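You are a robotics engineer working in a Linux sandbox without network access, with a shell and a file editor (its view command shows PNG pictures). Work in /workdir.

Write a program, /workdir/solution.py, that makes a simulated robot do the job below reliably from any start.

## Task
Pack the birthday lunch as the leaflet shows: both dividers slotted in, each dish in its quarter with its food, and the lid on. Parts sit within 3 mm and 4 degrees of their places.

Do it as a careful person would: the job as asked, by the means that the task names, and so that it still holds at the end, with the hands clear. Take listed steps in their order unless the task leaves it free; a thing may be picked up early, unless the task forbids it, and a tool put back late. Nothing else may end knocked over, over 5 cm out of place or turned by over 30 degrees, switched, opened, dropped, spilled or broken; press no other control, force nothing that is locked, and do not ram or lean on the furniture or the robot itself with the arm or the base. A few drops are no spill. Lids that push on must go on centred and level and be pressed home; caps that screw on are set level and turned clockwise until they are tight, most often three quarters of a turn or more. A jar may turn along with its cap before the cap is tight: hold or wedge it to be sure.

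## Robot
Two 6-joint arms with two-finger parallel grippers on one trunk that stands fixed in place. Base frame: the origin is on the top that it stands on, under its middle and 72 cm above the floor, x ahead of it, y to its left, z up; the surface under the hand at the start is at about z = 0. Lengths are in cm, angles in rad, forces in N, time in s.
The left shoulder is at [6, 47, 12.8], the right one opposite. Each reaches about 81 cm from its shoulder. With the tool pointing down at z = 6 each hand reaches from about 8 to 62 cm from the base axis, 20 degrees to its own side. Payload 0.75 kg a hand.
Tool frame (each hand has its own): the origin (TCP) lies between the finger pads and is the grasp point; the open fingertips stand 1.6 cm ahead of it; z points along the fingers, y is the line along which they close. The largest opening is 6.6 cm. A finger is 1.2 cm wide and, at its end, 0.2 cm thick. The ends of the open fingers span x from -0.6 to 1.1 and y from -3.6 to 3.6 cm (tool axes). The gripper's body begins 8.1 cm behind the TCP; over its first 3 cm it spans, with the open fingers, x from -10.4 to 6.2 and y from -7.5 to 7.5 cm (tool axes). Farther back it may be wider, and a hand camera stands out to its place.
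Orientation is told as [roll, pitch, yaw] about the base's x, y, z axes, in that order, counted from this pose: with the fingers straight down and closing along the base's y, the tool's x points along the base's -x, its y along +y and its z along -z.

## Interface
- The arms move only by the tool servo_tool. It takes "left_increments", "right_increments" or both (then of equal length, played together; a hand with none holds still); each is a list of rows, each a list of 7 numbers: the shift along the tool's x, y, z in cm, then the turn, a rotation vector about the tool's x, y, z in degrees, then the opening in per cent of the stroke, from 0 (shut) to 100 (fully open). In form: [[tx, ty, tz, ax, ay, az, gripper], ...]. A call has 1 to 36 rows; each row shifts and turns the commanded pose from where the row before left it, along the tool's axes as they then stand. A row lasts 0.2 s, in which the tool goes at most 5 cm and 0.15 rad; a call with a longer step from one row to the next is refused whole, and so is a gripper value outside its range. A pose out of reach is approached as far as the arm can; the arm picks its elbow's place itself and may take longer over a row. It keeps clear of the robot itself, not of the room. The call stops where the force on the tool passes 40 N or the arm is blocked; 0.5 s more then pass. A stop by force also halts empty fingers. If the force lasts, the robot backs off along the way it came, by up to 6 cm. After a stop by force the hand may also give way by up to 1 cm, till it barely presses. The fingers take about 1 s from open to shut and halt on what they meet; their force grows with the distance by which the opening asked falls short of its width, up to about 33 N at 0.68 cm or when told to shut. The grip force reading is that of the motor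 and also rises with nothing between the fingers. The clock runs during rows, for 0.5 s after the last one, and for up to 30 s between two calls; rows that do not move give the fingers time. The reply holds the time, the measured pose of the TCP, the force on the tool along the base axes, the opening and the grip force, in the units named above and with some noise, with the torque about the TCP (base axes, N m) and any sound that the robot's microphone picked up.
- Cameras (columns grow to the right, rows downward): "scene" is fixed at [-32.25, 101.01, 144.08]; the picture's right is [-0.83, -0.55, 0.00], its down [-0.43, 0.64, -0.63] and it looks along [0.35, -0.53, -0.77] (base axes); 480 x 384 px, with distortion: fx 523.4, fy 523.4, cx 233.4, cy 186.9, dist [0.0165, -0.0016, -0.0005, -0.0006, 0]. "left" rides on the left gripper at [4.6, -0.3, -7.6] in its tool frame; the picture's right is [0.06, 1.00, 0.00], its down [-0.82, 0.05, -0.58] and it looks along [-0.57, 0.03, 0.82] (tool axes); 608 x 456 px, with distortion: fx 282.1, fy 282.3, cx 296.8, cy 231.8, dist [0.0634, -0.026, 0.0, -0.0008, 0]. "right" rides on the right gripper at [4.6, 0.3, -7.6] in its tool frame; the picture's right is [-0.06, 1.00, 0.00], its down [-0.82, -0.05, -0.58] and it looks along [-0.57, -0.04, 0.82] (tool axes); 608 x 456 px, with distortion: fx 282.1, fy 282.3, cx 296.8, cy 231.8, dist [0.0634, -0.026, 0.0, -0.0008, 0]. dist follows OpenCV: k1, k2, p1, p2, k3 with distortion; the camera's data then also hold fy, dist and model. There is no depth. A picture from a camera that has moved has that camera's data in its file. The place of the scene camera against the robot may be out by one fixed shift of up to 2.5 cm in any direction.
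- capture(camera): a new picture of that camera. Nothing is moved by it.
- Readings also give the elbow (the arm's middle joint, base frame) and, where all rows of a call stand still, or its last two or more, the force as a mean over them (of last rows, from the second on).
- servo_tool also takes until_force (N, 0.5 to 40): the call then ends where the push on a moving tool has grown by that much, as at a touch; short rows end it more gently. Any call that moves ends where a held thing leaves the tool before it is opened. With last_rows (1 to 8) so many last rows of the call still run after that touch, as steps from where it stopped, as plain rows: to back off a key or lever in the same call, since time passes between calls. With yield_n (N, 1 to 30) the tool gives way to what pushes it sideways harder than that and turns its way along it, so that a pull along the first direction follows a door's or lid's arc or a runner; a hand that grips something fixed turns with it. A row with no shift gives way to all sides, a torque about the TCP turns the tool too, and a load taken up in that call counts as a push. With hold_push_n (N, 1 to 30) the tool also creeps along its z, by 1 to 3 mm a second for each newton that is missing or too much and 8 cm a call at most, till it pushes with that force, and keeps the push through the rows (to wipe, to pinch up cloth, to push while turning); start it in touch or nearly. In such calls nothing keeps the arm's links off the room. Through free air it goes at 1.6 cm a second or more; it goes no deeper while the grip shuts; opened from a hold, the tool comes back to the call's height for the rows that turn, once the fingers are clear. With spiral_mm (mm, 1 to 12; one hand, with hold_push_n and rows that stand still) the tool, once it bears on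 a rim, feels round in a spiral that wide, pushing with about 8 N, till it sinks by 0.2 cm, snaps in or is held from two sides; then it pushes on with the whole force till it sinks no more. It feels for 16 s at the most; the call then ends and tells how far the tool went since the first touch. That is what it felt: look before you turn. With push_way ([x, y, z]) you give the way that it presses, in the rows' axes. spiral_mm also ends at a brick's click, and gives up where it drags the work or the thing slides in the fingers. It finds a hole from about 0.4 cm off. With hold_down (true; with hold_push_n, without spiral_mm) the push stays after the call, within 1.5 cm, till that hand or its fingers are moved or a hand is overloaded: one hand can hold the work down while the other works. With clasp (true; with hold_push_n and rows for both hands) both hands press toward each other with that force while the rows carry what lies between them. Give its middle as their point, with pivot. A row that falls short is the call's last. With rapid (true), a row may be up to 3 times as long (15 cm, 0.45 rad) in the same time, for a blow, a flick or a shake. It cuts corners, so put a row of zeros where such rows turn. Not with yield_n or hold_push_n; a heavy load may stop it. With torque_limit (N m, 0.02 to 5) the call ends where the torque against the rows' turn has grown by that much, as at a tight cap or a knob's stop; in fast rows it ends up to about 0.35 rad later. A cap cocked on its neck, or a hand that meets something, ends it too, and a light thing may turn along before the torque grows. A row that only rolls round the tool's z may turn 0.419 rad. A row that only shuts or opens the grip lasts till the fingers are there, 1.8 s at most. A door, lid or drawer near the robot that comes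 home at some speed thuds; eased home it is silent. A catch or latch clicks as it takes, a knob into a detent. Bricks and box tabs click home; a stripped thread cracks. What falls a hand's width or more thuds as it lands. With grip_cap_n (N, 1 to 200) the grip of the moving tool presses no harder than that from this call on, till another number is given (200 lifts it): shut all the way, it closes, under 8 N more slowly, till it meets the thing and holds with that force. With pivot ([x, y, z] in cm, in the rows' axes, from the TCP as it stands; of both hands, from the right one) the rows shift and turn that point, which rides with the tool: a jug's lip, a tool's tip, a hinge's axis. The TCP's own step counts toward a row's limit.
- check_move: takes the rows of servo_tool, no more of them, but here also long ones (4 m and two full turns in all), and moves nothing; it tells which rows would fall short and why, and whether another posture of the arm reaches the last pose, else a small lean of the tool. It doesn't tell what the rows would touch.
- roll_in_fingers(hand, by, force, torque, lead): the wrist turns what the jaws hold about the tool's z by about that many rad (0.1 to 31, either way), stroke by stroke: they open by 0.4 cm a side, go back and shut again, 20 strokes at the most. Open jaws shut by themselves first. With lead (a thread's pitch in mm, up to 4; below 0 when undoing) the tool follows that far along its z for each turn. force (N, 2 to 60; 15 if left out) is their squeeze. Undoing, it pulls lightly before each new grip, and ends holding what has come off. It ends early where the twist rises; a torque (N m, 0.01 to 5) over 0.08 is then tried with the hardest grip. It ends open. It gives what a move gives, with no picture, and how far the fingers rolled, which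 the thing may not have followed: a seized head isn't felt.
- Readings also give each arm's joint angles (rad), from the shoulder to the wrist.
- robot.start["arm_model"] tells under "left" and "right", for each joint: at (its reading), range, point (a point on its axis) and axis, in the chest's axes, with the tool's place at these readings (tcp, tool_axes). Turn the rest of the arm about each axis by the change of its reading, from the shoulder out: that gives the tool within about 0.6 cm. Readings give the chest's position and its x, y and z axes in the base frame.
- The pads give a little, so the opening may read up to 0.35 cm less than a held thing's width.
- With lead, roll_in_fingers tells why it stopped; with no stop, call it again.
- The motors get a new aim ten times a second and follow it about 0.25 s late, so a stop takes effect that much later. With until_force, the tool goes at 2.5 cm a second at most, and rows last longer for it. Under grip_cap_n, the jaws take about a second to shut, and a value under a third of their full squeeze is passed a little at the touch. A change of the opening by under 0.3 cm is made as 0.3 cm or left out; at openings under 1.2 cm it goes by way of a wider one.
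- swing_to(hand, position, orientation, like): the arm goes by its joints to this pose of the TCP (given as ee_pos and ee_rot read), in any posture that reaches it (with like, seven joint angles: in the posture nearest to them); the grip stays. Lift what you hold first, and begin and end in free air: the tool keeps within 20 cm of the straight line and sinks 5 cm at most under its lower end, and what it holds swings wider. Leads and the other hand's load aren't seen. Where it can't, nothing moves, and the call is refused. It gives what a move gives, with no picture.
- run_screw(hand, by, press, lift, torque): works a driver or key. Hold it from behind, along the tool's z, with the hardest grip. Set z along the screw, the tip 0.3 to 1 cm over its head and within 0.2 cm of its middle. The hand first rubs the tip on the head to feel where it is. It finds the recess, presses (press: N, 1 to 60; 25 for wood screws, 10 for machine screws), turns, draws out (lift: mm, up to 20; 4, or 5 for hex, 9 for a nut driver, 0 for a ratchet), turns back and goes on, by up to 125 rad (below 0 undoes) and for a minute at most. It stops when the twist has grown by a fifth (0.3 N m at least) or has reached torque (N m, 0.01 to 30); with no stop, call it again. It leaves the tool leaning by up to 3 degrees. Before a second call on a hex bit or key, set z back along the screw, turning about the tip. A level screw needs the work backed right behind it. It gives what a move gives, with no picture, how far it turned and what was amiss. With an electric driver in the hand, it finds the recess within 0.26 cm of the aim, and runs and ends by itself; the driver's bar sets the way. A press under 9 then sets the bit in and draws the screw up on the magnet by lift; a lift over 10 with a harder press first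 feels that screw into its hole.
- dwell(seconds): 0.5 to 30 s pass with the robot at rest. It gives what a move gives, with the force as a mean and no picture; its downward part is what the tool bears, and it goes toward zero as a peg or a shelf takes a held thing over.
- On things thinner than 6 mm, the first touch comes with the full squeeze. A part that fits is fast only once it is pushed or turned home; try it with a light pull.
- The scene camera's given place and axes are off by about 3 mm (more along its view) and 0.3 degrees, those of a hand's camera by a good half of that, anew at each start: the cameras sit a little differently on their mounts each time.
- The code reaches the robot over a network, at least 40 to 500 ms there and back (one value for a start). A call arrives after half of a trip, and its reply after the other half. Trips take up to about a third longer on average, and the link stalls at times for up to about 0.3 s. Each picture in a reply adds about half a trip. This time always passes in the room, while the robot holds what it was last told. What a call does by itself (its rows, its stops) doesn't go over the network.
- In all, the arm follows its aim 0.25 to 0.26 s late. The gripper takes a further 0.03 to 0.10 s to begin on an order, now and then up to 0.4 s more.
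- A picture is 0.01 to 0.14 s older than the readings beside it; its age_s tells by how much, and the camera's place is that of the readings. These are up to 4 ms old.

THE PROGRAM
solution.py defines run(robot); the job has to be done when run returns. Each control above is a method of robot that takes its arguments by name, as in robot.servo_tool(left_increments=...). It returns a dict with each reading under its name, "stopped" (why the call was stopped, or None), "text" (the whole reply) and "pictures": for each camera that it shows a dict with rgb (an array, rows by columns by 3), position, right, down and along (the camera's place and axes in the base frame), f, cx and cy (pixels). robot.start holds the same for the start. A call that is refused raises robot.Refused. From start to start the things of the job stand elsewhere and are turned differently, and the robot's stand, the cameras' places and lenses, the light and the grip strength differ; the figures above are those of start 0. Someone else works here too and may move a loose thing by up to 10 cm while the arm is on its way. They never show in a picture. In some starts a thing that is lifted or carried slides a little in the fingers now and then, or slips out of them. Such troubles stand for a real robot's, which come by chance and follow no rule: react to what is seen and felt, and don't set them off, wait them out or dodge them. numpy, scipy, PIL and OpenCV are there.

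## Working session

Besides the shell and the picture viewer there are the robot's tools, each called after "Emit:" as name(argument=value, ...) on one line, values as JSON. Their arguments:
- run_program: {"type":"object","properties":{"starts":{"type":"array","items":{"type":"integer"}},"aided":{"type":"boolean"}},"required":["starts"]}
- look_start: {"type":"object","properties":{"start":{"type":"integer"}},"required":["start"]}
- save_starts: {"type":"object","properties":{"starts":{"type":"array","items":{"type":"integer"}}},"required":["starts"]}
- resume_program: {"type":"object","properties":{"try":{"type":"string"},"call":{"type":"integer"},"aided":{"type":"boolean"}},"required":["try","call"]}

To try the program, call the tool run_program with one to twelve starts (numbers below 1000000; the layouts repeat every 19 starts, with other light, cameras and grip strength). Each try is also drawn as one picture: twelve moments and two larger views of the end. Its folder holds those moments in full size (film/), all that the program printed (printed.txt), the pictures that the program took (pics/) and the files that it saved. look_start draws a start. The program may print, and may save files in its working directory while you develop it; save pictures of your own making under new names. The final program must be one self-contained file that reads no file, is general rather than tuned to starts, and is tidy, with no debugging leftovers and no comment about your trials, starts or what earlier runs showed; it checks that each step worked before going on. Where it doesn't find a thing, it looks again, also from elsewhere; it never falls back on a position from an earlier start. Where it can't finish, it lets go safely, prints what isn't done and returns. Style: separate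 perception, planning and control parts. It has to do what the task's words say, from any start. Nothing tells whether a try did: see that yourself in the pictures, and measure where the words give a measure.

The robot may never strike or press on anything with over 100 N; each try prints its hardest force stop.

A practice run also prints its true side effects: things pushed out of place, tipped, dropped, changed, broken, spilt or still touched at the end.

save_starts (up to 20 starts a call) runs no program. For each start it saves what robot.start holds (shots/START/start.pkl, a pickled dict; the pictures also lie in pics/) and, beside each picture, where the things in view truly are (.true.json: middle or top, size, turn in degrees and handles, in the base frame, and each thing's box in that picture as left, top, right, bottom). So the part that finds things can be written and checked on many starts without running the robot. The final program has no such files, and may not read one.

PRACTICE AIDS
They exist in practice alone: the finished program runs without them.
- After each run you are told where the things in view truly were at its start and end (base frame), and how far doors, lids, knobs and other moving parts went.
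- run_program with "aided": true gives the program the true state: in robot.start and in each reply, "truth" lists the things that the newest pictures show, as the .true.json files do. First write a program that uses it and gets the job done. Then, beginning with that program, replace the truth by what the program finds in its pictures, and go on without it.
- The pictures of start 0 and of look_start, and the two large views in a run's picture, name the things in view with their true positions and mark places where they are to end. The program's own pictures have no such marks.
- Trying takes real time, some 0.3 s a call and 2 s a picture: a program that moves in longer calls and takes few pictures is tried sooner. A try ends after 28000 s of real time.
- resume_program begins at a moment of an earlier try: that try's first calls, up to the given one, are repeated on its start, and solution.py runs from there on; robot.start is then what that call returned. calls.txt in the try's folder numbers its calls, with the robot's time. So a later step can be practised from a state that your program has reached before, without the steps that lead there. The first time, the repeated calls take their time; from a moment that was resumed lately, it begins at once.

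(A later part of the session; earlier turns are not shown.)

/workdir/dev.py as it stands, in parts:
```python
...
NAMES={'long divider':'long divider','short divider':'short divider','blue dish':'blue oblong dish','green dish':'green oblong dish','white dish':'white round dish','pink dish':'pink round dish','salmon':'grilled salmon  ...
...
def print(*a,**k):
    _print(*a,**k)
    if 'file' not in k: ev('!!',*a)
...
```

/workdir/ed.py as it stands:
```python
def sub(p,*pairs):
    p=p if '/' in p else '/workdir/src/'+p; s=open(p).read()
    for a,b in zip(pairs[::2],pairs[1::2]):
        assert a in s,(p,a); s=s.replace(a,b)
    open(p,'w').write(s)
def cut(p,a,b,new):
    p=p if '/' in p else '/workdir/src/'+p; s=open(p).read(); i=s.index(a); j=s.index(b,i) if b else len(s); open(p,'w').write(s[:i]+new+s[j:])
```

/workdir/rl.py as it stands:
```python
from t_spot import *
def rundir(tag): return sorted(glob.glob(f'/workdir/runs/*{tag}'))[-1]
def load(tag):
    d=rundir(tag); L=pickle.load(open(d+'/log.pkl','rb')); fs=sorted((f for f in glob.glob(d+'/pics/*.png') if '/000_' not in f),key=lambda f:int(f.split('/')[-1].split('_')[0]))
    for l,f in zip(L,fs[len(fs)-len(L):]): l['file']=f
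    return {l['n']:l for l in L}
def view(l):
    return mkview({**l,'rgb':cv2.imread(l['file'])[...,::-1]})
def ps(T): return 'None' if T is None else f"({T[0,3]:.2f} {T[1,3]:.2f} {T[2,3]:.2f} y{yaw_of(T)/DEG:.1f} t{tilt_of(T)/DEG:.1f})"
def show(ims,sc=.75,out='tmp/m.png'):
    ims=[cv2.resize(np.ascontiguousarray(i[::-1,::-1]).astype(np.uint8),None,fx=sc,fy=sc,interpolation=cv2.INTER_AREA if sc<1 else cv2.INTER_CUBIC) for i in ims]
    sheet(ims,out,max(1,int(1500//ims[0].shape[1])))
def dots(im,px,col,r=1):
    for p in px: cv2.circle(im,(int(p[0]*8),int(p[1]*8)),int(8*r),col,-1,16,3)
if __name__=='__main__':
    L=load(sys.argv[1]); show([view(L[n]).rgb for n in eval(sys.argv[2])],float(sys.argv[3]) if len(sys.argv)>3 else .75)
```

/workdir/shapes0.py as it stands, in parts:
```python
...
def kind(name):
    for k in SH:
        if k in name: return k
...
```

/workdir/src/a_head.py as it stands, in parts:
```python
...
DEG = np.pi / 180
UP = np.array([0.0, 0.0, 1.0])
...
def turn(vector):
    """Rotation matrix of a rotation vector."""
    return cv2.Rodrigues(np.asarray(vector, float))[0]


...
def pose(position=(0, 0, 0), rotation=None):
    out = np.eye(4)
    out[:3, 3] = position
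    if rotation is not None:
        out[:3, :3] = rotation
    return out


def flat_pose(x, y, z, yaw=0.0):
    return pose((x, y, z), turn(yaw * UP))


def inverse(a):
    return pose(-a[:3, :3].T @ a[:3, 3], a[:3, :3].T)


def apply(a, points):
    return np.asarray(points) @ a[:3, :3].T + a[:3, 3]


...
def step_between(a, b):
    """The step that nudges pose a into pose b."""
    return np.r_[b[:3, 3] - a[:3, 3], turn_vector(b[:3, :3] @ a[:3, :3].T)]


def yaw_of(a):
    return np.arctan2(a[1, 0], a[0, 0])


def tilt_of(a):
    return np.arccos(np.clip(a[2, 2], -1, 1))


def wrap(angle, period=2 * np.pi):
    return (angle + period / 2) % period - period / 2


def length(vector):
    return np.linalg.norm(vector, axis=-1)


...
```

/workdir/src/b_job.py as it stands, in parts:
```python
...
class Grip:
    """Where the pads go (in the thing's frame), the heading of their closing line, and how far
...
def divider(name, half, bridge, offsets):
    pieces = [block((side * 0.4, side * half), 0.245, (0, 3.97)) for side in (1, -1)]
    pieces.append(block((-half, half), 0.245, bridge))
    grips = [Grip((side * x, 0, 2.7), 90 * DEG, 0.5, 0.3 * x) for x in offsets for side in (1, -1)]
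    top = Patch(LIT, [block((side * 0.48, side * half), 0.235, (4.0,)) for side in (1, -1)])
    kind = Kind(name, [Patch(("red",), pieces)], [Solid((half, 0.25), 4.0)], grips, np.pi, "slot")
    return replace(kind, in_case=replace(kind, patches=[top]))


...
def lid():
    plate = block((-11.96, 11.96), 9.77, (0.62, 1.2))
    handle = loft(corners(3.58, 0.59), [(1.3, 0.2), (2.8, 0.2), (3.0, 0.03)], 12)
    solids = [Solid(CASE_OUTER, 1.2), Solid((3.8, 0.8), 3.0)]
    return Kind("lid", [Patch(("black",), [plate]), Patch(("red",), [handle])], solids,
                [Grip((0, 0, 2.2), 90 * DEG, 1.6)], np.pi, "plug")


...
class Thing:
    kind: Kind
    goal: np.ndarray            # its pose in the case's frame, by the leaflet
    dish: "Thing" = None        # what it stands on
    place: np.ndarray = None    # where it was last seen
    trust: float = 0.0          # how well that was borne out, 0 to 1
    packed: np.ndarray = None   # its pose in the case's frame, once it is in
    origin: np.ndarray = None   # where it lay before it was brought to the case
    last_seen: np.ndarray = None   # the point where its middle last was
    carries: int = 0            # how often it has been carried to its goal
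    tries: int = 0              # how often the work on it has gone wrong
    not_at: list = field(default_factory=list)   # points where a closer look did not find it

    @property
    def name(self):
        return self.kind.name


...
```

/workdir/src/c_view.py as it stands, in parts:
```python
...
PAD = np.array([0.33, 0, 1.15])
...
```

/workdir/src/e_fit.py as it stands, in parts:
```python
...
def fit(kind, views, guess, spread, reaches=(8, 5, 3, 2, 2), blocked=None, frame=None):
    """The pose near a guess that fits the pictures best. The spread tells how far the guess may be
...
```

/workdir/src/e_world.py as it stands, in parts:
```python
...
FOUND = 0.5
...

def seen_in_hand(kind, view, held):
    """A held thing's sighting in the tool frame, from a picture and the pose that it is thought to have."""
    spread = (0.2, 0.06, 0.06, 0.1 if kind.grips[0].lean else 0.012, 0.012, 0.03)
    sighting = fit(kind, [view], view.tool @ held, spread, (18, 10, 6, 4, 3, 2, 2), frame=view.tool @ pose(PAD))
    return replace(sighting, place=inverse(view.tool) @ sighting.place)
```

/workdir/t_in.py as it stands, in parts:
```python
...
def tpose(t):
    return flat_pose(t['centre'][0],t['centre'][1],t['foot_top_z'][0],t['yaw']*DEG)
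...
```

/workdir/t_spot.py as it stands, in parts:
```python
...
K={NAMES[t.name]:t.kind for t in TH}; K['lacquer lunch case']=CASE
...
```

View /workdir/runs/021_start19/film.png

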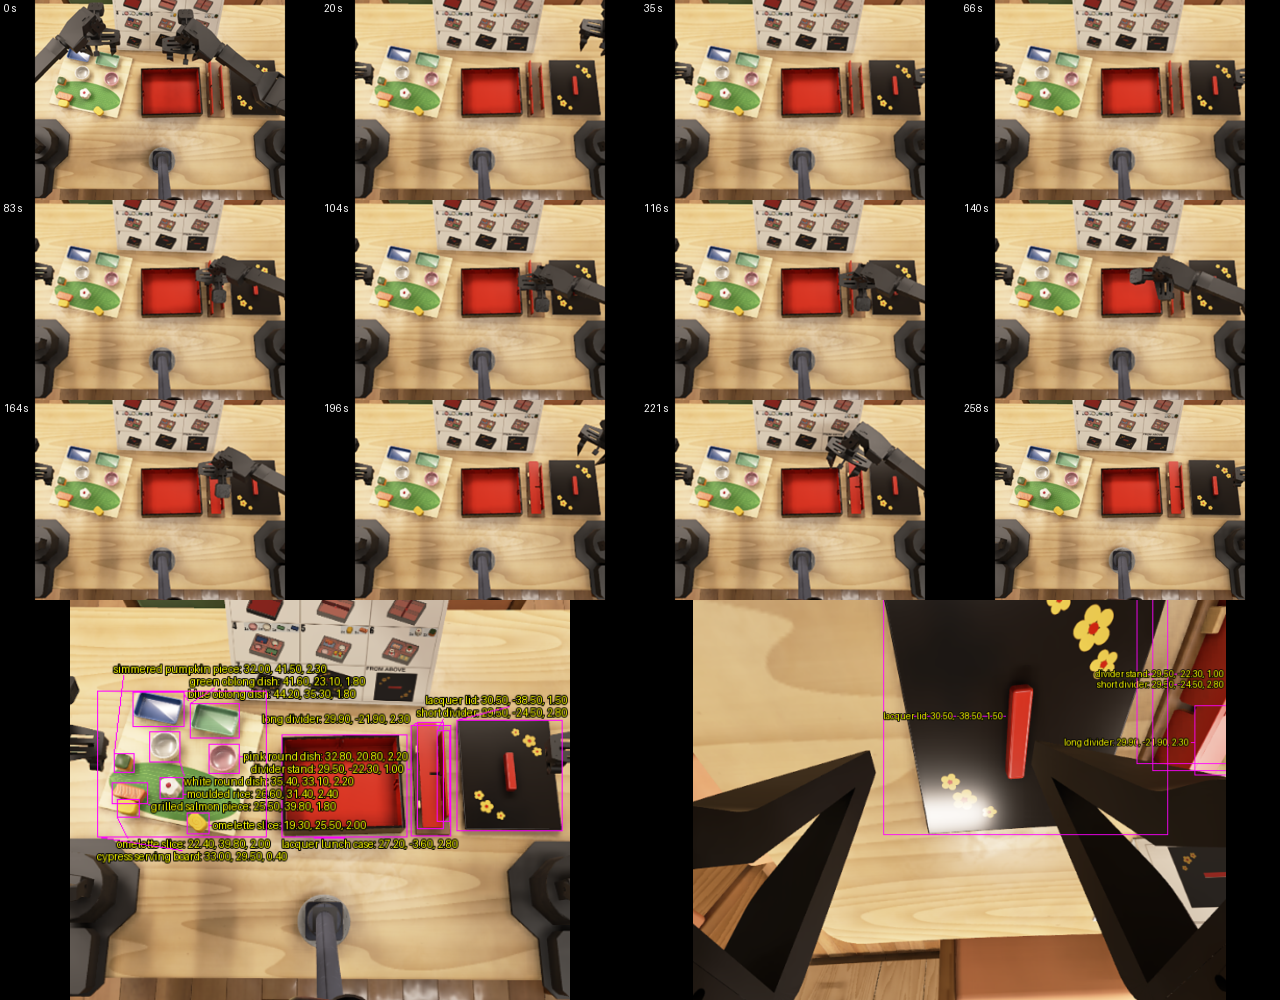

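```bash
cd /workdir && cat > moves.py <<'EOF'
# when things truly jumped between looks (not held)
from rl import *
for tag in sys.argv[1:]:
  L=load(tag); prev={}; out=[]; held=None
  for n,l in L.items():
    for t in l['truth'] or []:
        if t['name']=='omelette slice': continue
        c=np.r_[t['centre'],t['yaw'],t['tilt']]; p=prev.get(t['name'])
        if p is not None and length(c[:3]-p[1][:3])>1.5 and not any(NAMES.get(L[m]['load'])==t['name'] for m in L if p[0]<=m<=n): out.append(f"{t['name']} {p[0]}->{n} {p[1]} -> {c}")
        prev[t['name']]=(n,c)
  print(tag,*out,sep='\n   ')
EOF
./py moves.py 021_start1 021_start2 021_start3; sed -n 72,88p runs/021_start1/texts.txt | cut -c1-90; grep -A12 "^536 \|^685 " runs/021_start3/events.txt | cut -c1-150
```

```text
021_start1
   lacquer lunch case 69->71 [ 26.6 -18.3   2.8 -95.    0. ] -> [  19.    -9.6    2.8 -102.     0. ]
021_start2
   lacquer lunch case 28->31 [ 26.8  -6.1   2.8 -93.    0. ] -> [ 19.9  -7.1   2.8 -92.    0. ]
021_start3
   lacquer lid 689->691 [ 30.5 -38.5   1.5   0.    0. ] -> [ 29.8 -46.1   1.5  -1.    0. ]
72 servo_tool right t=147.8 pos=[26.2, -25.54, 14.7] F=[-0.2, 0.2, -2.1] w=0.38 ff=27.5 | 
73 capture right t=None pos=None F=None w=None ff=None | taken
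74 servo_tool right t=150.6 pos=[18.3, -10.89, 10.89] F=[-0.5, -2.0, -0.5] w=0.38 ff=28.2 
75 servo_tool right t=151.6 pos=[18.37, -10.84, 10.41] F=[0.2, 4.1, -0.6] w=0.38 ff=28.0 |
76 capture right t=None pos=None F=None w=None ff=None | taken
77 servo_tool right t=153.4 pos=[18.35, -10.8, 9.6] F=[-0.2, -1.4, 1.2] w=0.38 ff=27.5 | r
78 servo_tool right t=154.6 pos=[18.38, -10.78, 9.51] F=[0.6, -0.1, -1.3] w=0.38 ff=27.9 |
79 servo_tool right t=155.9 pos=[18.5, -10.82, 9.5] F=[-0.1, -3.0, 0.4] w=0.38 ff=27.9 | r
80 servo_tool right t=157.1 pos=[18.42, -10.82, 9.5] F=[-0.4, -3.4, 0.3] w=0.38 ff=28.3 | 
81 servo_tool right t=158.3 pos=[18.42, -10.81, 9.5] F=[0.1, -2.8, -0.1] w=0.38 ff=27.7 | 
82 servo_tool right t=159.6 pos=[18.42, -10.81, 9.5] F=[-1.6, -2.1, 0.9] w=0.38 ff=27.4 | 
83 servo_tool right t=160.9 pos=[18.42, -10.81, 9.49] F=[0.3, -2.6, 0.3] w=0.38 ff=27.7 | 
84 servo_tool right t=162.1 pos=[18.42, -10.8, 9.49] F=[-0.6, -1.5, -0.2] w=0.38 ff=28.3 |
85 servo_tool right t=163.8 pos=[18.33, -11.12, 9.67] F=[1.4, 3.9, 0.0] w=0.38 ff=27.4 | r
86 servo_tool right t=165.8 pos=[18.33, -11.02, 9.05] F=[-1.3, -2.8, 0.8] w=0.38 ff=28.2 |
87 servo_tool right t=171.7 pos=[18.44, -10.89, 7.89] F=[-0.2, -0.3, 0.8] w=0.38 ff=28.3 |
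88 servo_tool right t=174.1 pos=[18.38, -10.9, 5.97] F=[-0.3, -0.6, -0.8] w=0.38 ff=27.8 |
536 locate pumpkin l 0.52/1.00 (38.65 45.07 1.75 y168.0 t90.0) true(38.3 46.8 0.0 y-11.0 t90)
538   confirm 0.37/0.65 [ 0.12 -0.04  0.06  0.02]
546 !! pumpkin: the pumpkin is no longer where it was
552 locate pumpkin l 0.53/1.00 (38.70 45.02 1.74 y-68.2 t91.7) true(38.3 46.8 0.0 y-11.0 t90)
554   confirm 0.56/1.00 [ 0.02  0.01  0.24 -0.01]
558   confirm 0.49/1.00 [ 0.01  0.03 -0.04  0.04]
561   took l relay cost 18.7 pitch 55 w 2.95
562   inhand 0.53 [ 0.02 -0.    0.06 -0.05  0.2  -0.1 ] true(38.3 46.9 6.8 y-11.0 t90) (38.68 45.22 8.74 y-92.9 t91.8)
572 locate pumpkin l 0.72/1.00 (11.72 17.98 -0.00 y-0.4 t0.1) true(11.3 17.7 0.0 y-90.0 t0)
574   confirm 0.70/1.00 [-0.04 -0.02 -0.   -0.07]
581   confirm 0.56/1.00 [ 0.05  0.01 -0.01 -0.03]
584   took l goal cost 4.5 pitch 12 w 2.98
585   inhand 0.40 [ 0.02  0.    0.02  0.1  -0.02  0.09] true(11.3 17.8 7.4 y-90.0 t0) (11.64 18.10 7.32 y-0.7 t0.4)
--
685 locate lid r 0.65/0.73 (30.15 -38.59 0.01 y-0.8 t0.1) true(30.5 -38.5 0.0 y0.0 t0)
691 !! lid: the lid is no longer where it was
695 locate lid r None
695 !! lid: the lid is not where it was seen
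697 locate lid r 0.66/0.82 (29.36 -46.25 0.00 y-1.4 t0.1) true(29.8 -46.1 0.0 y-1.0 t0)
701 locate lid r 0.64/0.72 (29.42 -46.17 0.01 y-1.2 t0.2) true(29.8 -46.1 0.0 y-1.0 t0)
707   confirm 0.72/0.53 [ 0.3  -0.05  0.02 -0.07]
712   confirm 0.70/0.46 [ 0.08 -0.03  0.02 -0.03]
715   took r goal cost 0.8 pitch 12 w 1.56
716   inhand 0.62 [ 0.03 -0.01 -0.02  0.05 -0.51  0.09] true(29.7 -46.0 7.1 y0.0 t0) (29.75 -46.07 7.19 y-0.9 t1.1)
718   inhand 0.71 [ 0.08  0.   -0.04 -0.16 -0.1   0.02] true(26.6 -1.7 7.0 y86.0 t1) (26.60 -1.32 7.31 y85.5 t0.4)
719   steady True 0 [-0.01 -0.01  0.02 -0.32  0.41  0.24]
721   pressed (26.74 -1.28 5.01 y85.1 t0.6) [-0.3 -0.6 -3.3] stopped in row 4 (right hand): the force on the tool changed by as much as was asked; the
```

```bash
cd /workdir && cat > held.py <<'EOF'
# believed against true pose of the load, in the case's frame, at each look
from t_in import *
for tag in sys.argv[2:]:
  L=load(tag); ns=sorted(L)
  for i,n in enumerate(ns[:-1]):
    l=L[n]
    if not l['load'] or sys.argv[1] not in l['load']: continue
    ts=l['truth']; c=[t for t in ts if 'lunch case' in t['name']]; T=l['tool']@l['held']; k=K[NAMES[l['load']]]
    tt=[t for t in ts if t['name']==NAMES[l['load']]]
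    if not c or not tt: continue
    t=min(tt,key=lambda t:length(t['centre']-T[:3,3])); C=tpose(c[0]); case=L[ns[i+1]]['case']
    if abs(wrap(yaw_of(C)-yaw_of(case)))>2: C=C@flat_pose(0,0,0,np.pi)
    a=apply(inverse(case),apply(T,k.middle)); b=apply(inverse(C),t['centre'])
    print(tag,n,l['load'],'at',b,'true-believed',b-a,'yaw',round(wrap((t['yaw']*DEG-yaw_of(C))-(yaw_of(T)-yaw_of(case)),k.period or 1e-9)/DEG,1),'tilt',t['tilt'],round(tilt_of(T)/DEG,1))
EOF
./py held.py divider 021_start1 021_start2 020_start19 020_start1
```

```text
021_start1 69 long divider at [16.28  3.23  7.4 ] true-believed [-0.   -0.07 -1.81] yaw -0.6 tilt 4 0.4
021_start1 71 long divider at [13.03 10.85  7.3 ] true-believed [ 6.96 10.12 -1.84] yaw 5.2 tilt 7 0.2
021_start1 73 long divider at [12.99 10.53 11.2 ] true-believed [ 0.26 -0.15 -1.8 ] yaw -0.7 tilt 7 0.4
021_start1 76 long divider at [-0.   0.   6.8] true-believed [ 0.13  0.01 -1.77] yaw -0.4 tilt 4 3.1
021_start1 91 long divider at [-0.06 -0.22  8.2 ] true-believed [-0.13 -0.08 -1.52] yaw -0.9 tilt 0 0.1
021_start1 102 long divider at [22.45 15.1   7.8 ] true-believed [ 0.06 -0.42 -1.51] yaw -0.5 tilt 3 1.2
021_start1 109 long divider at [22.58 15.43  8.  ] true-believed [-0.01 -0.37 -1.39] yaw -0.4 tilt 1 1.1
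021_start1 120 long divider at [22.37 14.98  8.3 ] true-believed [ 0.02 -0.55 -1.17] yaw -0.2 tilt 3 2.1
021_start2 46 long divider at [17.66 10.12  8.9 ] true-believed [-0.03 -0.19  0.05] yaw -0.4 tilt 0 0.4
021_start2 49 long divider at [6.1  0.21 9.1 ] true-believed [-0.18 -0.   -0.09] yaw -0.3 tilt 0 0.2
021_start2 52 long divider at [-0.4  -0.01  8.5 ] true-believed [-0.08  0.06 -0.08] yaw 0.1 tilt 3 3.2
021_start2 82 short divider at [21.96 10.07  9.3 ] true-believed [-0.06  0.09  0.07] yaw -0.3 tilt 1 0.3
021_start2 84 short divider at [ 1.86  3.97 11.9 ] true-believed [-0.04  0.07 -0.09] yaw -0.0 tilt 0 0.2
021_start2 87 short divider at [-0.01  0.2   8.7 ] true-believed [ 0.04  0.03 -0.06] yaw 0.3 tilt 4 3.9
020_start19 46 long divider at [16.37  1.73  9.2 ] true-believed [ 0.03  0.05 -0.02] yaw -0.2 tilt 0 0.5
020_start19 48 long divider at [ 6.   -0.11  9.1 ] true-believed [-0.13 -0.03 -0.05] yaw -0.0 tilt 0 0.2
020_start19 51 long divider at [-0.3   0.01  8.6 ] true-believed [-0.07  0.06 -0.08] yaw -0.0 tilt 3 3.7
020_start19 84 short divider at [20.57  1.58  9.3 ] true-believed [-0.04 -0.04 -0.  ] yaw -0.1 tilt 0 0.1
020_start19 86 short divider at [-0.04  1.8   9.1 ] true-believed [-0.04 -0.1   0.01] yaw 0.2 tilt 0 0.2
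020_start19 91 short divider at [-0.01 -0.2   8.8 ] true-believed [-0.04 -0.1  -0.01] yaw 0.1 tilt 4 4.3
020_start1 48 long divider at [16.19  3.12  9.1 ] true-believed [-0.05  0.03 -0.1 ] yaw -0.2 tilt 0 0.5
020_start1 50 long divider at [ 8.24 -1.29  8.9 ] true-believed [-0.08  0.01 -0.11] yaw -0.3 tilt 1 0.5
020_start1 53 long divider at [-0.31  0.07  8.5 ] true-believed [-0.07 -0.01 -0.09] yaw 0.0 tilt 3 3.4
020_start1 79 short divider at [20.57  3.51  9.3 ] true-believed [-0.05 -0.16  0.05] yaw -0.6 tilt 0 0.7
020_start1 81 short divider at [-0.44  3.88 12.  ] true-believed [-0.05 -0.08 -0.07] yaw -0.1 tilt 0 0.2
020_start1 84 short divider at [-0.02  0.2   8.7 ] true-believed [-0.02 -0.08 -0.08] yaw -0.2 tilt 5 4.3
```

```bash
cd /workdir && cat > tmp/t.py <<'EOF'
from t_in import *
A=load('021_start1'); B=load('021_start2')
ims=[view(A[69]).rgb,view(B[46]).rgb,view(A[73]).rgb,view(B[84]).rgb]
show([np.clip(255*(i/255)**.6,0,255)[:, 150:450] for i in ims],1.2)
EOF
./py tmp/t.py
```

```text
(no output)
```

View /workdir/tmp/m.png

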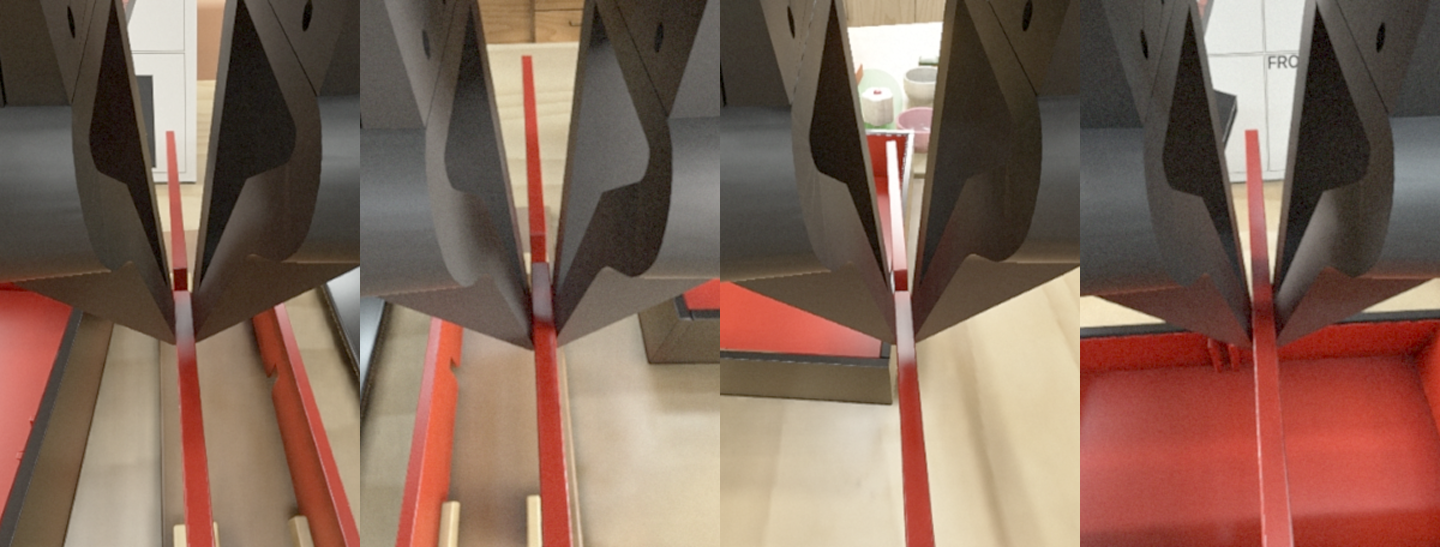

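```bash
cd /workdir && cat > tmp/e.py <<'EOF'
from ed import *
sub('b_job.py',
'grips = [Grip((side * x, 0, 2.7), 90 * DEG, 0.5, 0.3 * x) for x in offsets for side in (1, -1)]',
'grips = [Grip((side * x, 0, z), 90 * DEG, 0.5, 0.3 * x + 2 * z) for x in offsets for side in (1, -1) for z in (1.5, 2.5)]',
'0.3 * x + 2 * z)','0.3 * x + 2 * (z - 1.5))',
'[Grip((0, 0, 2.2), 90 * DEG, 1.6)]','[Grip((0, 0, 2.05), 90 * DEG, 1.6)]',
'    last_seen: np.ndarray = None   # the point where its middle last was','    last: np.ndarray = None     # where it was before it was lost from sight')
cut('e_world.py','def seen_in_hand',None,'''def seen_in_hand(kind, view, held):
    """A held thing's pose in the tool frame, from a picture and the pose that it is thought to
    have, and whether it has slid from there. The camera sees a divider edge on: that tells no
    more than whether it has slid."""
    def attempt(seed, spread):
        return fit(kind, [view], view.tool @ seed, spread, (18, 10, 6, 4, 3, 2, 2), frame=view.tool @ pose(PAD))

    edge_on, droop = kind.seat == "slot", 0.1 if kind.grips[0].lean else 0.012
    firm = attempt(held, (0.03, 0.04, 0.03, 0.003, 0.003, 0.004) if edge_on else (0.2, 0.06, 0.06, droop, 0.012, 0.03))
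    loose = (0.03, 0.04, 0.4, 0.003, 0.05, 0.004) if edge_on else (0.3, 0.06, 0.4, droop, 0.1, 0.03)
    slid = max((attempt(pose(PAD + drop * UP, turn((0, swing * DEG, 0))) @ pose(-PAD) @ held, loose)
                for drop in (0.3, 1.0, 1.7) for swing in (0, 6, -6)), key=lambda sighting: sighting.score)
    SLID[:] = firm.score, slid.score
    if slid.score > max(firm.score + 0.12, FOUND):
        return inverse(view.tool) @ slid.place, True
    return (held if edge_on or firm.score < 0.3 else inverse(view.tool) @ firm.place), False
SLID=np.zeros(2)


''')
EOF
./py tmp/e.py; cat > tmp/t.py <<'EOF'
from t_in import *
import crops
for tag in ('021_start1','021_start2','020_start19','021_start3'):
  L=load(tag)
  for n,l in L.items():
    if not l['load'] or (tag=='021_start3' and n<200): continue
    k=K[NAMES[l['load']]]; v=view(l); h,s=seen_in_hand(k,v,l['held']); m=pose(k.middle)
    print(tag[-3:],n,l['load'][:5],s,SLID,(step_between(l['held']@m,h@m)*[1,1,1,57,57,57]) if s else '',end=' | ')
  print()
EOF
time ./py tmp/t.py
```

```text
rt1 69 long  True [0.29 0.92] [ 0.14 -0.04  1.85  0.03  3.08 -0.04] | rt1 71 long  False [0.25 0.37]  | rt1 73 long  False [0.12 0.47]  | rt1 76 long  False [0.08 0.12]  | rt1 91 long  False [0.12 0.17]  | rt1 102 long  True [0.31 0.94] [ 0.01 -0.03  1.61  0.03  4.16  0.06] | rt1 109 long  True [0.4  0.87] [-0.01 -0.03  1.51  0.02 -0.16 -0.08] | rt1 120 long  True [0.38 0.92] [ 0.11 -0.03  1.25  0.02  3.38  0.  ] | rt1 131 long  True [0.46 0.89] [ 0.03 -0.02  1.06  0.02  0.88 -0.04] | 
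rt2 46 long  False [0.9  0.94]  | rt2 49 long  False [0.09 0.25]  | rt2 52 long  False [0. 0.]  | rt2 82 short False [0.87 0.88]  | rt2 84 short False [0.81 0.82]  | rt2 87 short False [0.72 0.73]  | rt2 124 pink  False [0.83 0.84]  | rt2 127 pink  False [0.69 0.71]  | rt2 133 pink  True [0.5  0.75] [ 0.    0.   -0.   -0.16 -0.12 -0.15] | rt2 159 pink  False [0.83 0.84]  | rt2 161 pink  False [0.86 0.87]  | rt2 164 pink  False [0.93 0.93]  | rt2 198 white False [0.46 0.49]  | rt2 200 white False [0.68 0.7 ]  | rt2 206 white False [0.78 0.79]  | 
t19 46 long  False [0.93 0.93]  | t19 48 long  False [0.58 0.58]  | t19 51 long  False [0.65 0.66]  | t19 84 short False [0.92 0.95]  | t19 86 short False [0.83 0.86]  | t19 91 short False [0.82 0.86]  | t19 123 pink  False [0.86 0.88]  | t19 125 pink  False [0.96 0.96]  | t19 129 pink  False [0.99 0.99]  | t19 152 white False [0.67 0.7 ]  | t19 173 white False [0.87 0.87]  | t19 176 white False [0.84 0.85]  | t19 180 white False [0.86 0.86]  | 
rt3 201 white False [0.71 0.7 ]  | rt3 203 white False [0.66 0.66]  | rt3 207 white False [0.74 0.74]  | rt3 233 green False [0.52 0.54]  | rt3 235 green False [0.55 0.63]  | rt3 238 green False [0.54 0.59]  | rt3 244 green False [0.55 0.66]  | rt3 303 green False [0.83 0.93]  | rt3 306 green False [0.79 0.83]  | rt3 312 green False [0.89 0.89]  | rt3 345 blue  False [0.9 0.9]  | rt3 348 blue  False [0.87 0.88]  | rt3 352 blue  False [0.83 0.84]  | rt3 379 omele False [0.78 0.81]  | rt3 381 omele False [0.69 0.72]  | rt3 387 omele False [0.74 0.74]  | rt3 413 omele False [0.75 0.81]  | rt3 415 omele False [0.86 0.87]  | rt3 419 omele False [0.74 0.78]  | rt3 453 omele False [0.73 0.74]  | rt3 455 omele False [0.55 0.56]  | rt3 460 omele False [0.66 0.72]  | rt3 485 salmo True [0.58 0.78]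 [-0.19  0.    0.27 -0.13 -5.81  0.47] | rt3 487 salmo False [0.67 0.74]  | rt3 491 salmo True [0.62 0.74] [-0.12  0.02  0.17 -0.18 -3.35 -0.9 ] | rt3 519 rice False [0.66 0.67]  | rt3 521 rice False [0.66 0.65]  | rt3 524 rice False [0.66 0.67]  | rt3 562 pumpk False [0.53 0.49]  | rt3 585 pumpk False [0.4  0.46]  | rt3 588 pumpk False [0.49 0.6 ]  | rt3 595 pumpk True [0.51 0.64] [-0.14  0.02  0.14  0.15 -5.    1.24] | rt3 624 pumpk False [0.7  0.71]  | rt3 626 pumpk False [0.66 0.72]  | rt3 629 pumpk False [0.68 0.68]  | rt3 716 lid False [0.62 0.63]  | rt3 718 lid False [0.71 0.72]  | 
real	0m28.216s
user	0m38.596s
sys	0m0.454s
```

```bash
cd /workdir && wc -l src/*.py dev.py && cat src/a_head.py src/b_job.py
```

```text
  107 src/a_head.py
  259 src/b_job.py
  192 src/c_view.py
  127 src/d_calib.py
  155 src/e_fit.py
  240 src/e_world.py
   94 src/f_kin.py
  199 src/f_plan.py
  193 src/g_arm.py
  389 src/h_pack.py
   72 dev.py
 2027 total
"""Packs the birthday lunch as its leaflet shows.

The parts of this file, in order: geometry, the job, perception, planning, control.
Lengths are in cm and angles in rad; a pose is a 4 x 4 matrix in the base frame.
"""
import itertools
from contextlib import suppress
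from dataclasses import dataclass, field, replace
from functools import cache, partial

import cv2
import numpy as np
from scipy.linalg import block_diag
from scipy.ndimage import gaussian_filter1d, map_coordinates, maximum_filter1d, uniform_filter1d
from scipy.spatial.transform import Rotation

DEG = np.pi / 180
UP = np.array([0.0, 0.0, 1.0])


class Trouble(Exception):
    """A step did not go as planned."""


# =====================================================================================
# Geometry
# =====================================================================================

def turn(vector):
    """Rotation matrix of a rotation vector."""
    return cv2.Rodrigues(np.asarray(vector, float))[0]


def turn_vector(matrix):
    return Rotation.from_matrix(matrix).as_rotvec()


def pose(position=(0, 0, 0), rotation=None):
    out = np.eye(4)
    out[:3, 3] = position
    if rotation is not None:
        out[:3, :3] = rotation
    return out


def flat_pose(x, y, z, yaw=0.0):
    return pose((x, y, z), turn(yaw * UP))


def inverse(a):
    return pose(-a[:3, :3].T @ a[:3, 3], a[:3, :3].T)


def apply(a, points):
    return np.asarray(points) @ a[:3, :3].T + a[:3, 3]


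def shifted(a, shift):
    return pose(a[:3, 3] + shift, a[:3, :3])


def raised(a, height):
    return shifted(a, height * UP)


def nudged(a, step):
    """Pose a, shifted by step[:3] and turned about its own origin by step[3:]."""
    return pose(a[:3, 3] + step[:3], turn(step[3:]) @ a[:3, :3])


def step_between(a, b):
    """The step that nudges pose a into pose b."""
    return np.r_[b[:3, 3] - a[:3, 3], turn_vector(b[:3, :3] @ a[:3, :3].T)]


def yaw_of(a):
    return np.arctan2(a[1, 0], a[0, 0])


def tilt_of(a):
    return np.arccos(np.clip(a[2, 2], -1, 1))


def wrap(angle, period=2 * np.pi):
    return (angle + period / 2) % period - period / 2


def length(vector):
    return np.linalg.norm(vector, axis=-1)


def unit(vector):
    return vector / np.maximum(length(vector), 1e-9)[..., None]


def heading(angle):
    return np.array([np.cos(angle), np.sin(angle), 0.0])


FINGERS_DOWN = np.diag([-1.0, 1.0, -1.0])


def hand_axes(yaw, pitch=0.0):
    """Tool axes: fingers down, pitched about the closing line, then yawed."""
    return turn(yaw * UP) @ turn((0, pitch, 0)) @ FINGERS_DOWN


# =====================================================================================
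# The job: what the things look like, how they can be held, and where the leaflet puts them
# =====================================================================================

CASE_OUTER = (12.0, 9.8)
CASE_INNER = (11.42, 9.22)
CASE_HEIGHT = 5.5
CASE_FLOOR = 0.6
BOARD_HEIGHT = 0.8
FOOD_SQUEEZE = 4.0
FULL_SQUEEZE = 200.0

# Ranges of hue (degrees), saturation and brightness (against the picture's bright parts),
# and how softly the range of saturation ends.
PAINTS = {
    "red": ((-14, 17), (0.52, 2), (0.12, 9), 0.1),
    "pink": ((-45, 13), (0.11, 0.54), (0.3, 9), 0.1),
    "salmon": ((10, 28), (0.33, 2), (0.3, 9), 0.1),
    "orange": ((22, 38), (0.6, 2), (0.25, 9), 0.1),
    "yellow": ((36, 66), (0.48, 2), (0.3, 9), 0.1),
    "skin": ((55, 115), (0.14, 0.62), (0.12, 0.6), 0.1),
    "jade": ((97, 170), (0.1, 0.45), (0.2, 9), 0.1),
    "greenish": ((58, 200), (0.02, 0.6), (0.12, 9), 0.1),
    "blue": ((190, 260), (0.14, 2), (0.15, 9), 0.1),
    "white": ((-99, 399), (-1, 0.19), (0.45, 9), 0.22),
    "black": ((-99, 399), (-1, 2), (-1, 0.33), 0.1),
}
LIT = ("lit",)   # of any colour, but a narrow band that is lighter than what lies beside it


def loft(centres, levels, steps=24):
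    """A convex body. At each level (z, radius) its outline keeps that radius round the centres."""
    ring = np.array([heading(angle)[:2] for angle in np.arange(steps) * 2 * np.pi / steps])
    points = []
    for z, radius in levels:
        cloud = (np.array(centres)[:, None] + radius * ring).reshape(-1, 2)
        outline = cloud[cv2.convexHull(cloud.astype(np.float32), returnPoints=False)[:, 0]]
        points.append(np.c_[outline, np.full(len(outline), z)])
    return np.vstack(points)


def corners(x, y):
    return [(x, y), (-x, y), (-x, -y), (x, -y)]


def block(xs, half_width, zs):
    return np.array(list(itertools.product(xs, (-half_width, half_width), zs)), float)


@dataclass
class Patch:
    """A part of a thing that shows in some paints, as a union of convex pieces."""
    paints: tuple
    pieces: list
    on_top: bool = False


@dataclass
class Solid:
    """A prism with rounded corners that the hand must not touch; with a wall, it is hollow."""
    half: tuple
    top: float
    radius: float = 0.0
    wall: float = 0.0
    yaw: float = 0.0

    @property
    def box(self):
        return block((-self.half[0], self.half[0]), self.half[1], (0, self.top))

    @property
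    def filled(self):
        return replace(self, wall=0.0)

    def distance(self, points):
        points = points @ turn(self.yaw * UP) if self.yaw else points
        x, y = (np.abs(points[..., k]) - self.half[k] + self.radius for k in (0, 1))
        aside = box_distance(x, y) - self.radius
        if self.wall:
            aside = np.abs(aside + self.wall / 2) - self.wall / 2
        return box_distance(aside, np.abs(points[..., 2] - self.top / 2) - self.top / 2)


def box_distance(a, b):
    return np.hypot(np.maximum(a, 0), np.maximum(b, 0)) + np.minimum(np.maximum(a, b), 0)


@dataclass
class Grip:
    """Where the pads go (in the thing's frame), the heading of their closing line, and how far
    the hand leans along that line."""
    point: tuple
    closing: float
    width: float
    cost: float = 0.0
    lean: float = 0.0


@dataclass(eq=False)
class Kind:
    name: str
    patches: list
    solids: list
    grips: list
    period: float              # the turn after which its outline repeats; 0 for a round thing
    seat: str = "plain"        # how it goes in: plain, slot or plug
    squeeze: float = FULL_SQUEEZE
    marks: np.ndarray = None   # points on the lines of its top, which tell its front from its back
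    mark_shade: float = 0.0    # +1 for light lines, -1 for dark ones
    in_case: "Kind" = None     # how it looks in the red case, if that differs

    @property
    def height(self):
        return max(solid.top for solid in self.solids)

    @property
    def middle(self):
        return np.array([0, 0, self.height / 2])

    @property
    def radius(self):
        return max(length(np.subtract(solid.half, solid.radius)) + solid.radius for solid in self.solids)

    @property
    def is_food(self):
        return self.squeeze < FULL_SQUEEZE

    @property
    def box(self):
        return self.solids[0].box

    @property
    def repeat(self):
        """The turn after which it looks the same."""
        return self.period if self.marks is None else 2 * np.pi

    @property
    def like_turns(self):
        return np.arange(0, 2 * np.pi - 0.01, self.repeat or 15 * DEG)


def food_grips(faces, heights):
    """Grips across some pairs of faces (heading, width); the first of the heights is the best."""
    return [Grip((0, 0, z), closing * DEG, width, 0.5 * rank)
            for closing, width in faces for rank, z in enumerate(heights)]


def divider(name, half, bridge, offsets):
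    pieces = [block((side * 0.4, side * half), 0.245, (0, 3.97)) for side in (1, -1)]
    pieces.append(block((-half, half), 0.245, bridge))
    grips = [Grip((side * x, 0, z), 90 * DEG, 0.5, 0.3 * x + 2 * (z - 1.5)) for x in offsets for side in (1, -1) for z in (1.5, 2.5)]
    top = Patch(LIT, [block((side * 0.48, side * half), 0.235, (4.0,)) for side in (1, -1)])
    kind = Kind(name, [Patch(("red",), pieces)], [Solid((half, 0.25), 4.0)], grips, np.pi, "slot")
    return replace(kind, in_case=replace(kind, patches=[top]))


def oblong_dish(name, paint, paint_in_case):
    rim = loft(corners(4.01, 2.13), [(2.0, 0.78)])
    solids = [Solid((4.8, 2.9), 2.0, 0.6, 0.3), Solid((4.8, 2.9), 0.4, 0.6)]
    grips = [Grip((0, side * 2.75, 1.7), 90 * DEG, 0.3, 0.0, -side * 4 * DEG) for side in (1, -1)]
    kind = Kind(name, [Patch((paint,), [rim])], solids, grips, np.pi)
    return replace(kind, in_case=replace(kind, patches=[Patch((paint_in_case,), [rim])]))


def round_dish(name, paint):
    rim = loft([(0, 0)], [(2.8, 2.985)], 48)
    solids = [Solid((2.95, 2.95), 2.8, 2.95, 0.3), Solid((2.6, 2.6), 0.4, 2.6)]
    grips = [Grip((0, 0, 2.2), closing * DEG, 5.75) for closing in range(0, 180, 15)]
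    return Kind(name, [Patch((paint,), [rim])], solids, grips, 0.0)


def salmon():
    centres = [(2.71, 0.74), (-2.22, 1.02), (-2.71, -0.74), (2.22, -1.02)]
    body = loft(centres, [(0, 0.2), (0.1, 0.44), (0.34, 0.54), (1.81, 0.54), (1.94, 0.48), (2, 0.35)])
    chevron = np.vstack([np.linspace((0, 1.05, 2), (0.42, 0, 2), 6), np.linspace((0.42, 0, 2), (0.22, -1.05, 2), 6)])
    marks = np.vstack([chevron + (0.69 * k - 2.7, 0, 0) for k in range(8)])
    return Kind("salmon", [Patch(("salmon",), [body])], [Solid((3.2, 1.42), 2.0, 0.5, yaw=-3.2 * DEG)],
                food_grips([(86.8, 2.85)], (1.3, 1.55)), np.pi, "plain", FOOD_SQUEEZE, marks, 1.0)


def omelette():
    body = loft(corners(0.41, 0.91), [(0, 0.76), (0.28, 1.0), (2.26, 1.0), (2.4, 0.93)])
    spiral = np.array([(1.2 - 0.00158 * angle) * heading(angle * DEG) * (1, 1.36, 0) + 2.4 * UP
                       for angle in range(0, 560, 8)])
    return Kind("omelette", [Patch(("yellow",), [body])], [Solid((1.41, 1.91), 2.4, 0.9)],
                food_grips([(0, 2.82), (90, 3.82)], (1.5, 1.9)), np.pi, "plain", FOOD_SQUEEZE, spiral, -1.0)


def pumpkin():
    centres = corners(0.675, 0.675)
    skin = np.vstack([loft(centres, [(2.2, 0.84), (2.72, 0.77)]), loft([(0, 0)], [(2.9, 0.6)], 8)])
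    body = np.vstack([loft(centres, [(0, 0.46), (0.5, 0.84)]), skin])
    patches = [Patch(("orange", "skin"), [body]), Patch(("skin",), [skin])]
    return Kind("pumpkin", patches, [Solid((1.51, 1.51), 2.9, 0.8)],
                food_grips([(0, 3.02), (90, 3.02)], (1.6, 2.0)), np.pi / 2, "plain", FOOD_SQUEEZE)


def rice():
    lobes = [[0.97 * heading(k * 72 * DEG)[:2]] for k in range(5)]
    top = [loft(lobe, [(3.2, 1.0)]) for lobe in lobes] + [loft([(0, 0)], [(3.2, 1.0)], 8)]
    body = [loft(lobe, [(0, 0.7), (0.34, 1.03), (3.07, 1.03), (3.22, 0.93)]) for lobe in lobes]
    plum = loft([(0, 0)], [(3.2, 0.55), (3.38, 0.45), (3.5, 0.2)], 12)
    patches = [Patch(("white",), top, True), Patch(("red",), [plum], True),
               Patch((), body + [loft([(0, 0)], [(0, 1.0), (3.2, 1.0)], 8)])]
    return Kind("rice", patches, [Solid((1.95, 1.95), 3.2, 1.95)],
                food_grips([(18 + 36 * k, 3.7) for k in range(5)], (2.4, 2.7)), 72 * DEG, "plain", FOOD_SQUEEZE)


def lid():
    plate = block((-11.96, 11.96), 9.77, (0.62, 1.2))
    handle = loft(corners(3.58, 0.59), [(1.3, 0.2), (2.8, 0.2), (3.0, 0.03)], 12)
    solids = [Solid(CASE_OUTER, 1.2), Solid((3.8, 0.8), 3.0)]
    return Kind("lid", [Patch(("black",), [plate]), Patch(("red",), [handle])], solids,
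                [Grip((0, 0, 2.05), 90 * DEG, 1.6)], np.pi, "plug")


CASE = Kind("case", [Patch(("red",), [block((-CASE_INNER[0], CASE_INNER[0]), CASE_INNER[1], (CASE_HEIGHT,))])],
            [Solid(CASE_OUTER, CASE_HEIGHT, 0, 0.58), Solid(CASE_OUTER, CASE_FLOOR)], [], np.pi)


@dataclass(eq=False)
class Thing:
    kind: Kind
    goal: np.ndarray            # its pose in the case's frame, by the leaflet
    dish: "Thing" = None        # what it stands on
    place: np.ndarray = None    # where it was last seen
    trust: float = 0.0          # how well that was borne out, 0 to 1
    packed: np.ndarray = None   # its pose in the case's frame, once it is in
    origin: np.ndarray = None   # where it lay before it was brought to the case
    last: np.ndarray = None     # where it was before it was lost from sight
    carries: int = 0            # how often it has been carried to its goal
    tries: int = 0              # how often the work on it has gone wrong
    not_at: list = field(default_factory=list)   # points where a closer look did not find it

    @property
    def name(self):
        return self.kind.name


def leaflet_steps():
    """The things in the leaflet's order. The case's x runs to the reader's right, its y away."""
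    def in_quarter(kind, right, back):
        return Thing(kind, flat_pose(5.82 * right, 4.72 * back, CASE_FLOOR))

    def on(dish, kind, x=0.0):
        return Thing(kind, shifted(dish.goal, (x, 0, dish.kind.solids[1].top)), dish)

    long = Thing(divider("long divider", 11.33, (0, 2.0), (1.5,)), flat_pose(0, 0, CASE_FLOOR))
    short = Thing(divider("short divider", 9.12, (2.05, 3.97), (2.2, 3.2)), flat_pose(0, 0, CASE_FLOOR, 90 * DEG))
    pink = in_quarter(round_dish("pink dish", "pink"), -1, -1)
    white = in_quarter(round_dish("white dish", "white"), 1, 1)
    green = in_quarter(oblong_dish("green dish", "jade", "greenish"), 1, -1)
    blue = in_quarter(oblong_dish("blue dish", "blue", "blue"), -1, 1)
    slice_kind = omelette()
    return [long, short, pink, white, green, blue,
            on(green, slice_kind, 2.0), on(green, slice_kind, -2.0), on(blue, salmon()),
            on(pink, rice()), on(white, pumpkin()), Thing(lid(), flat_pose(0, 0, CASE_HEIGHT - 0.6))]
```

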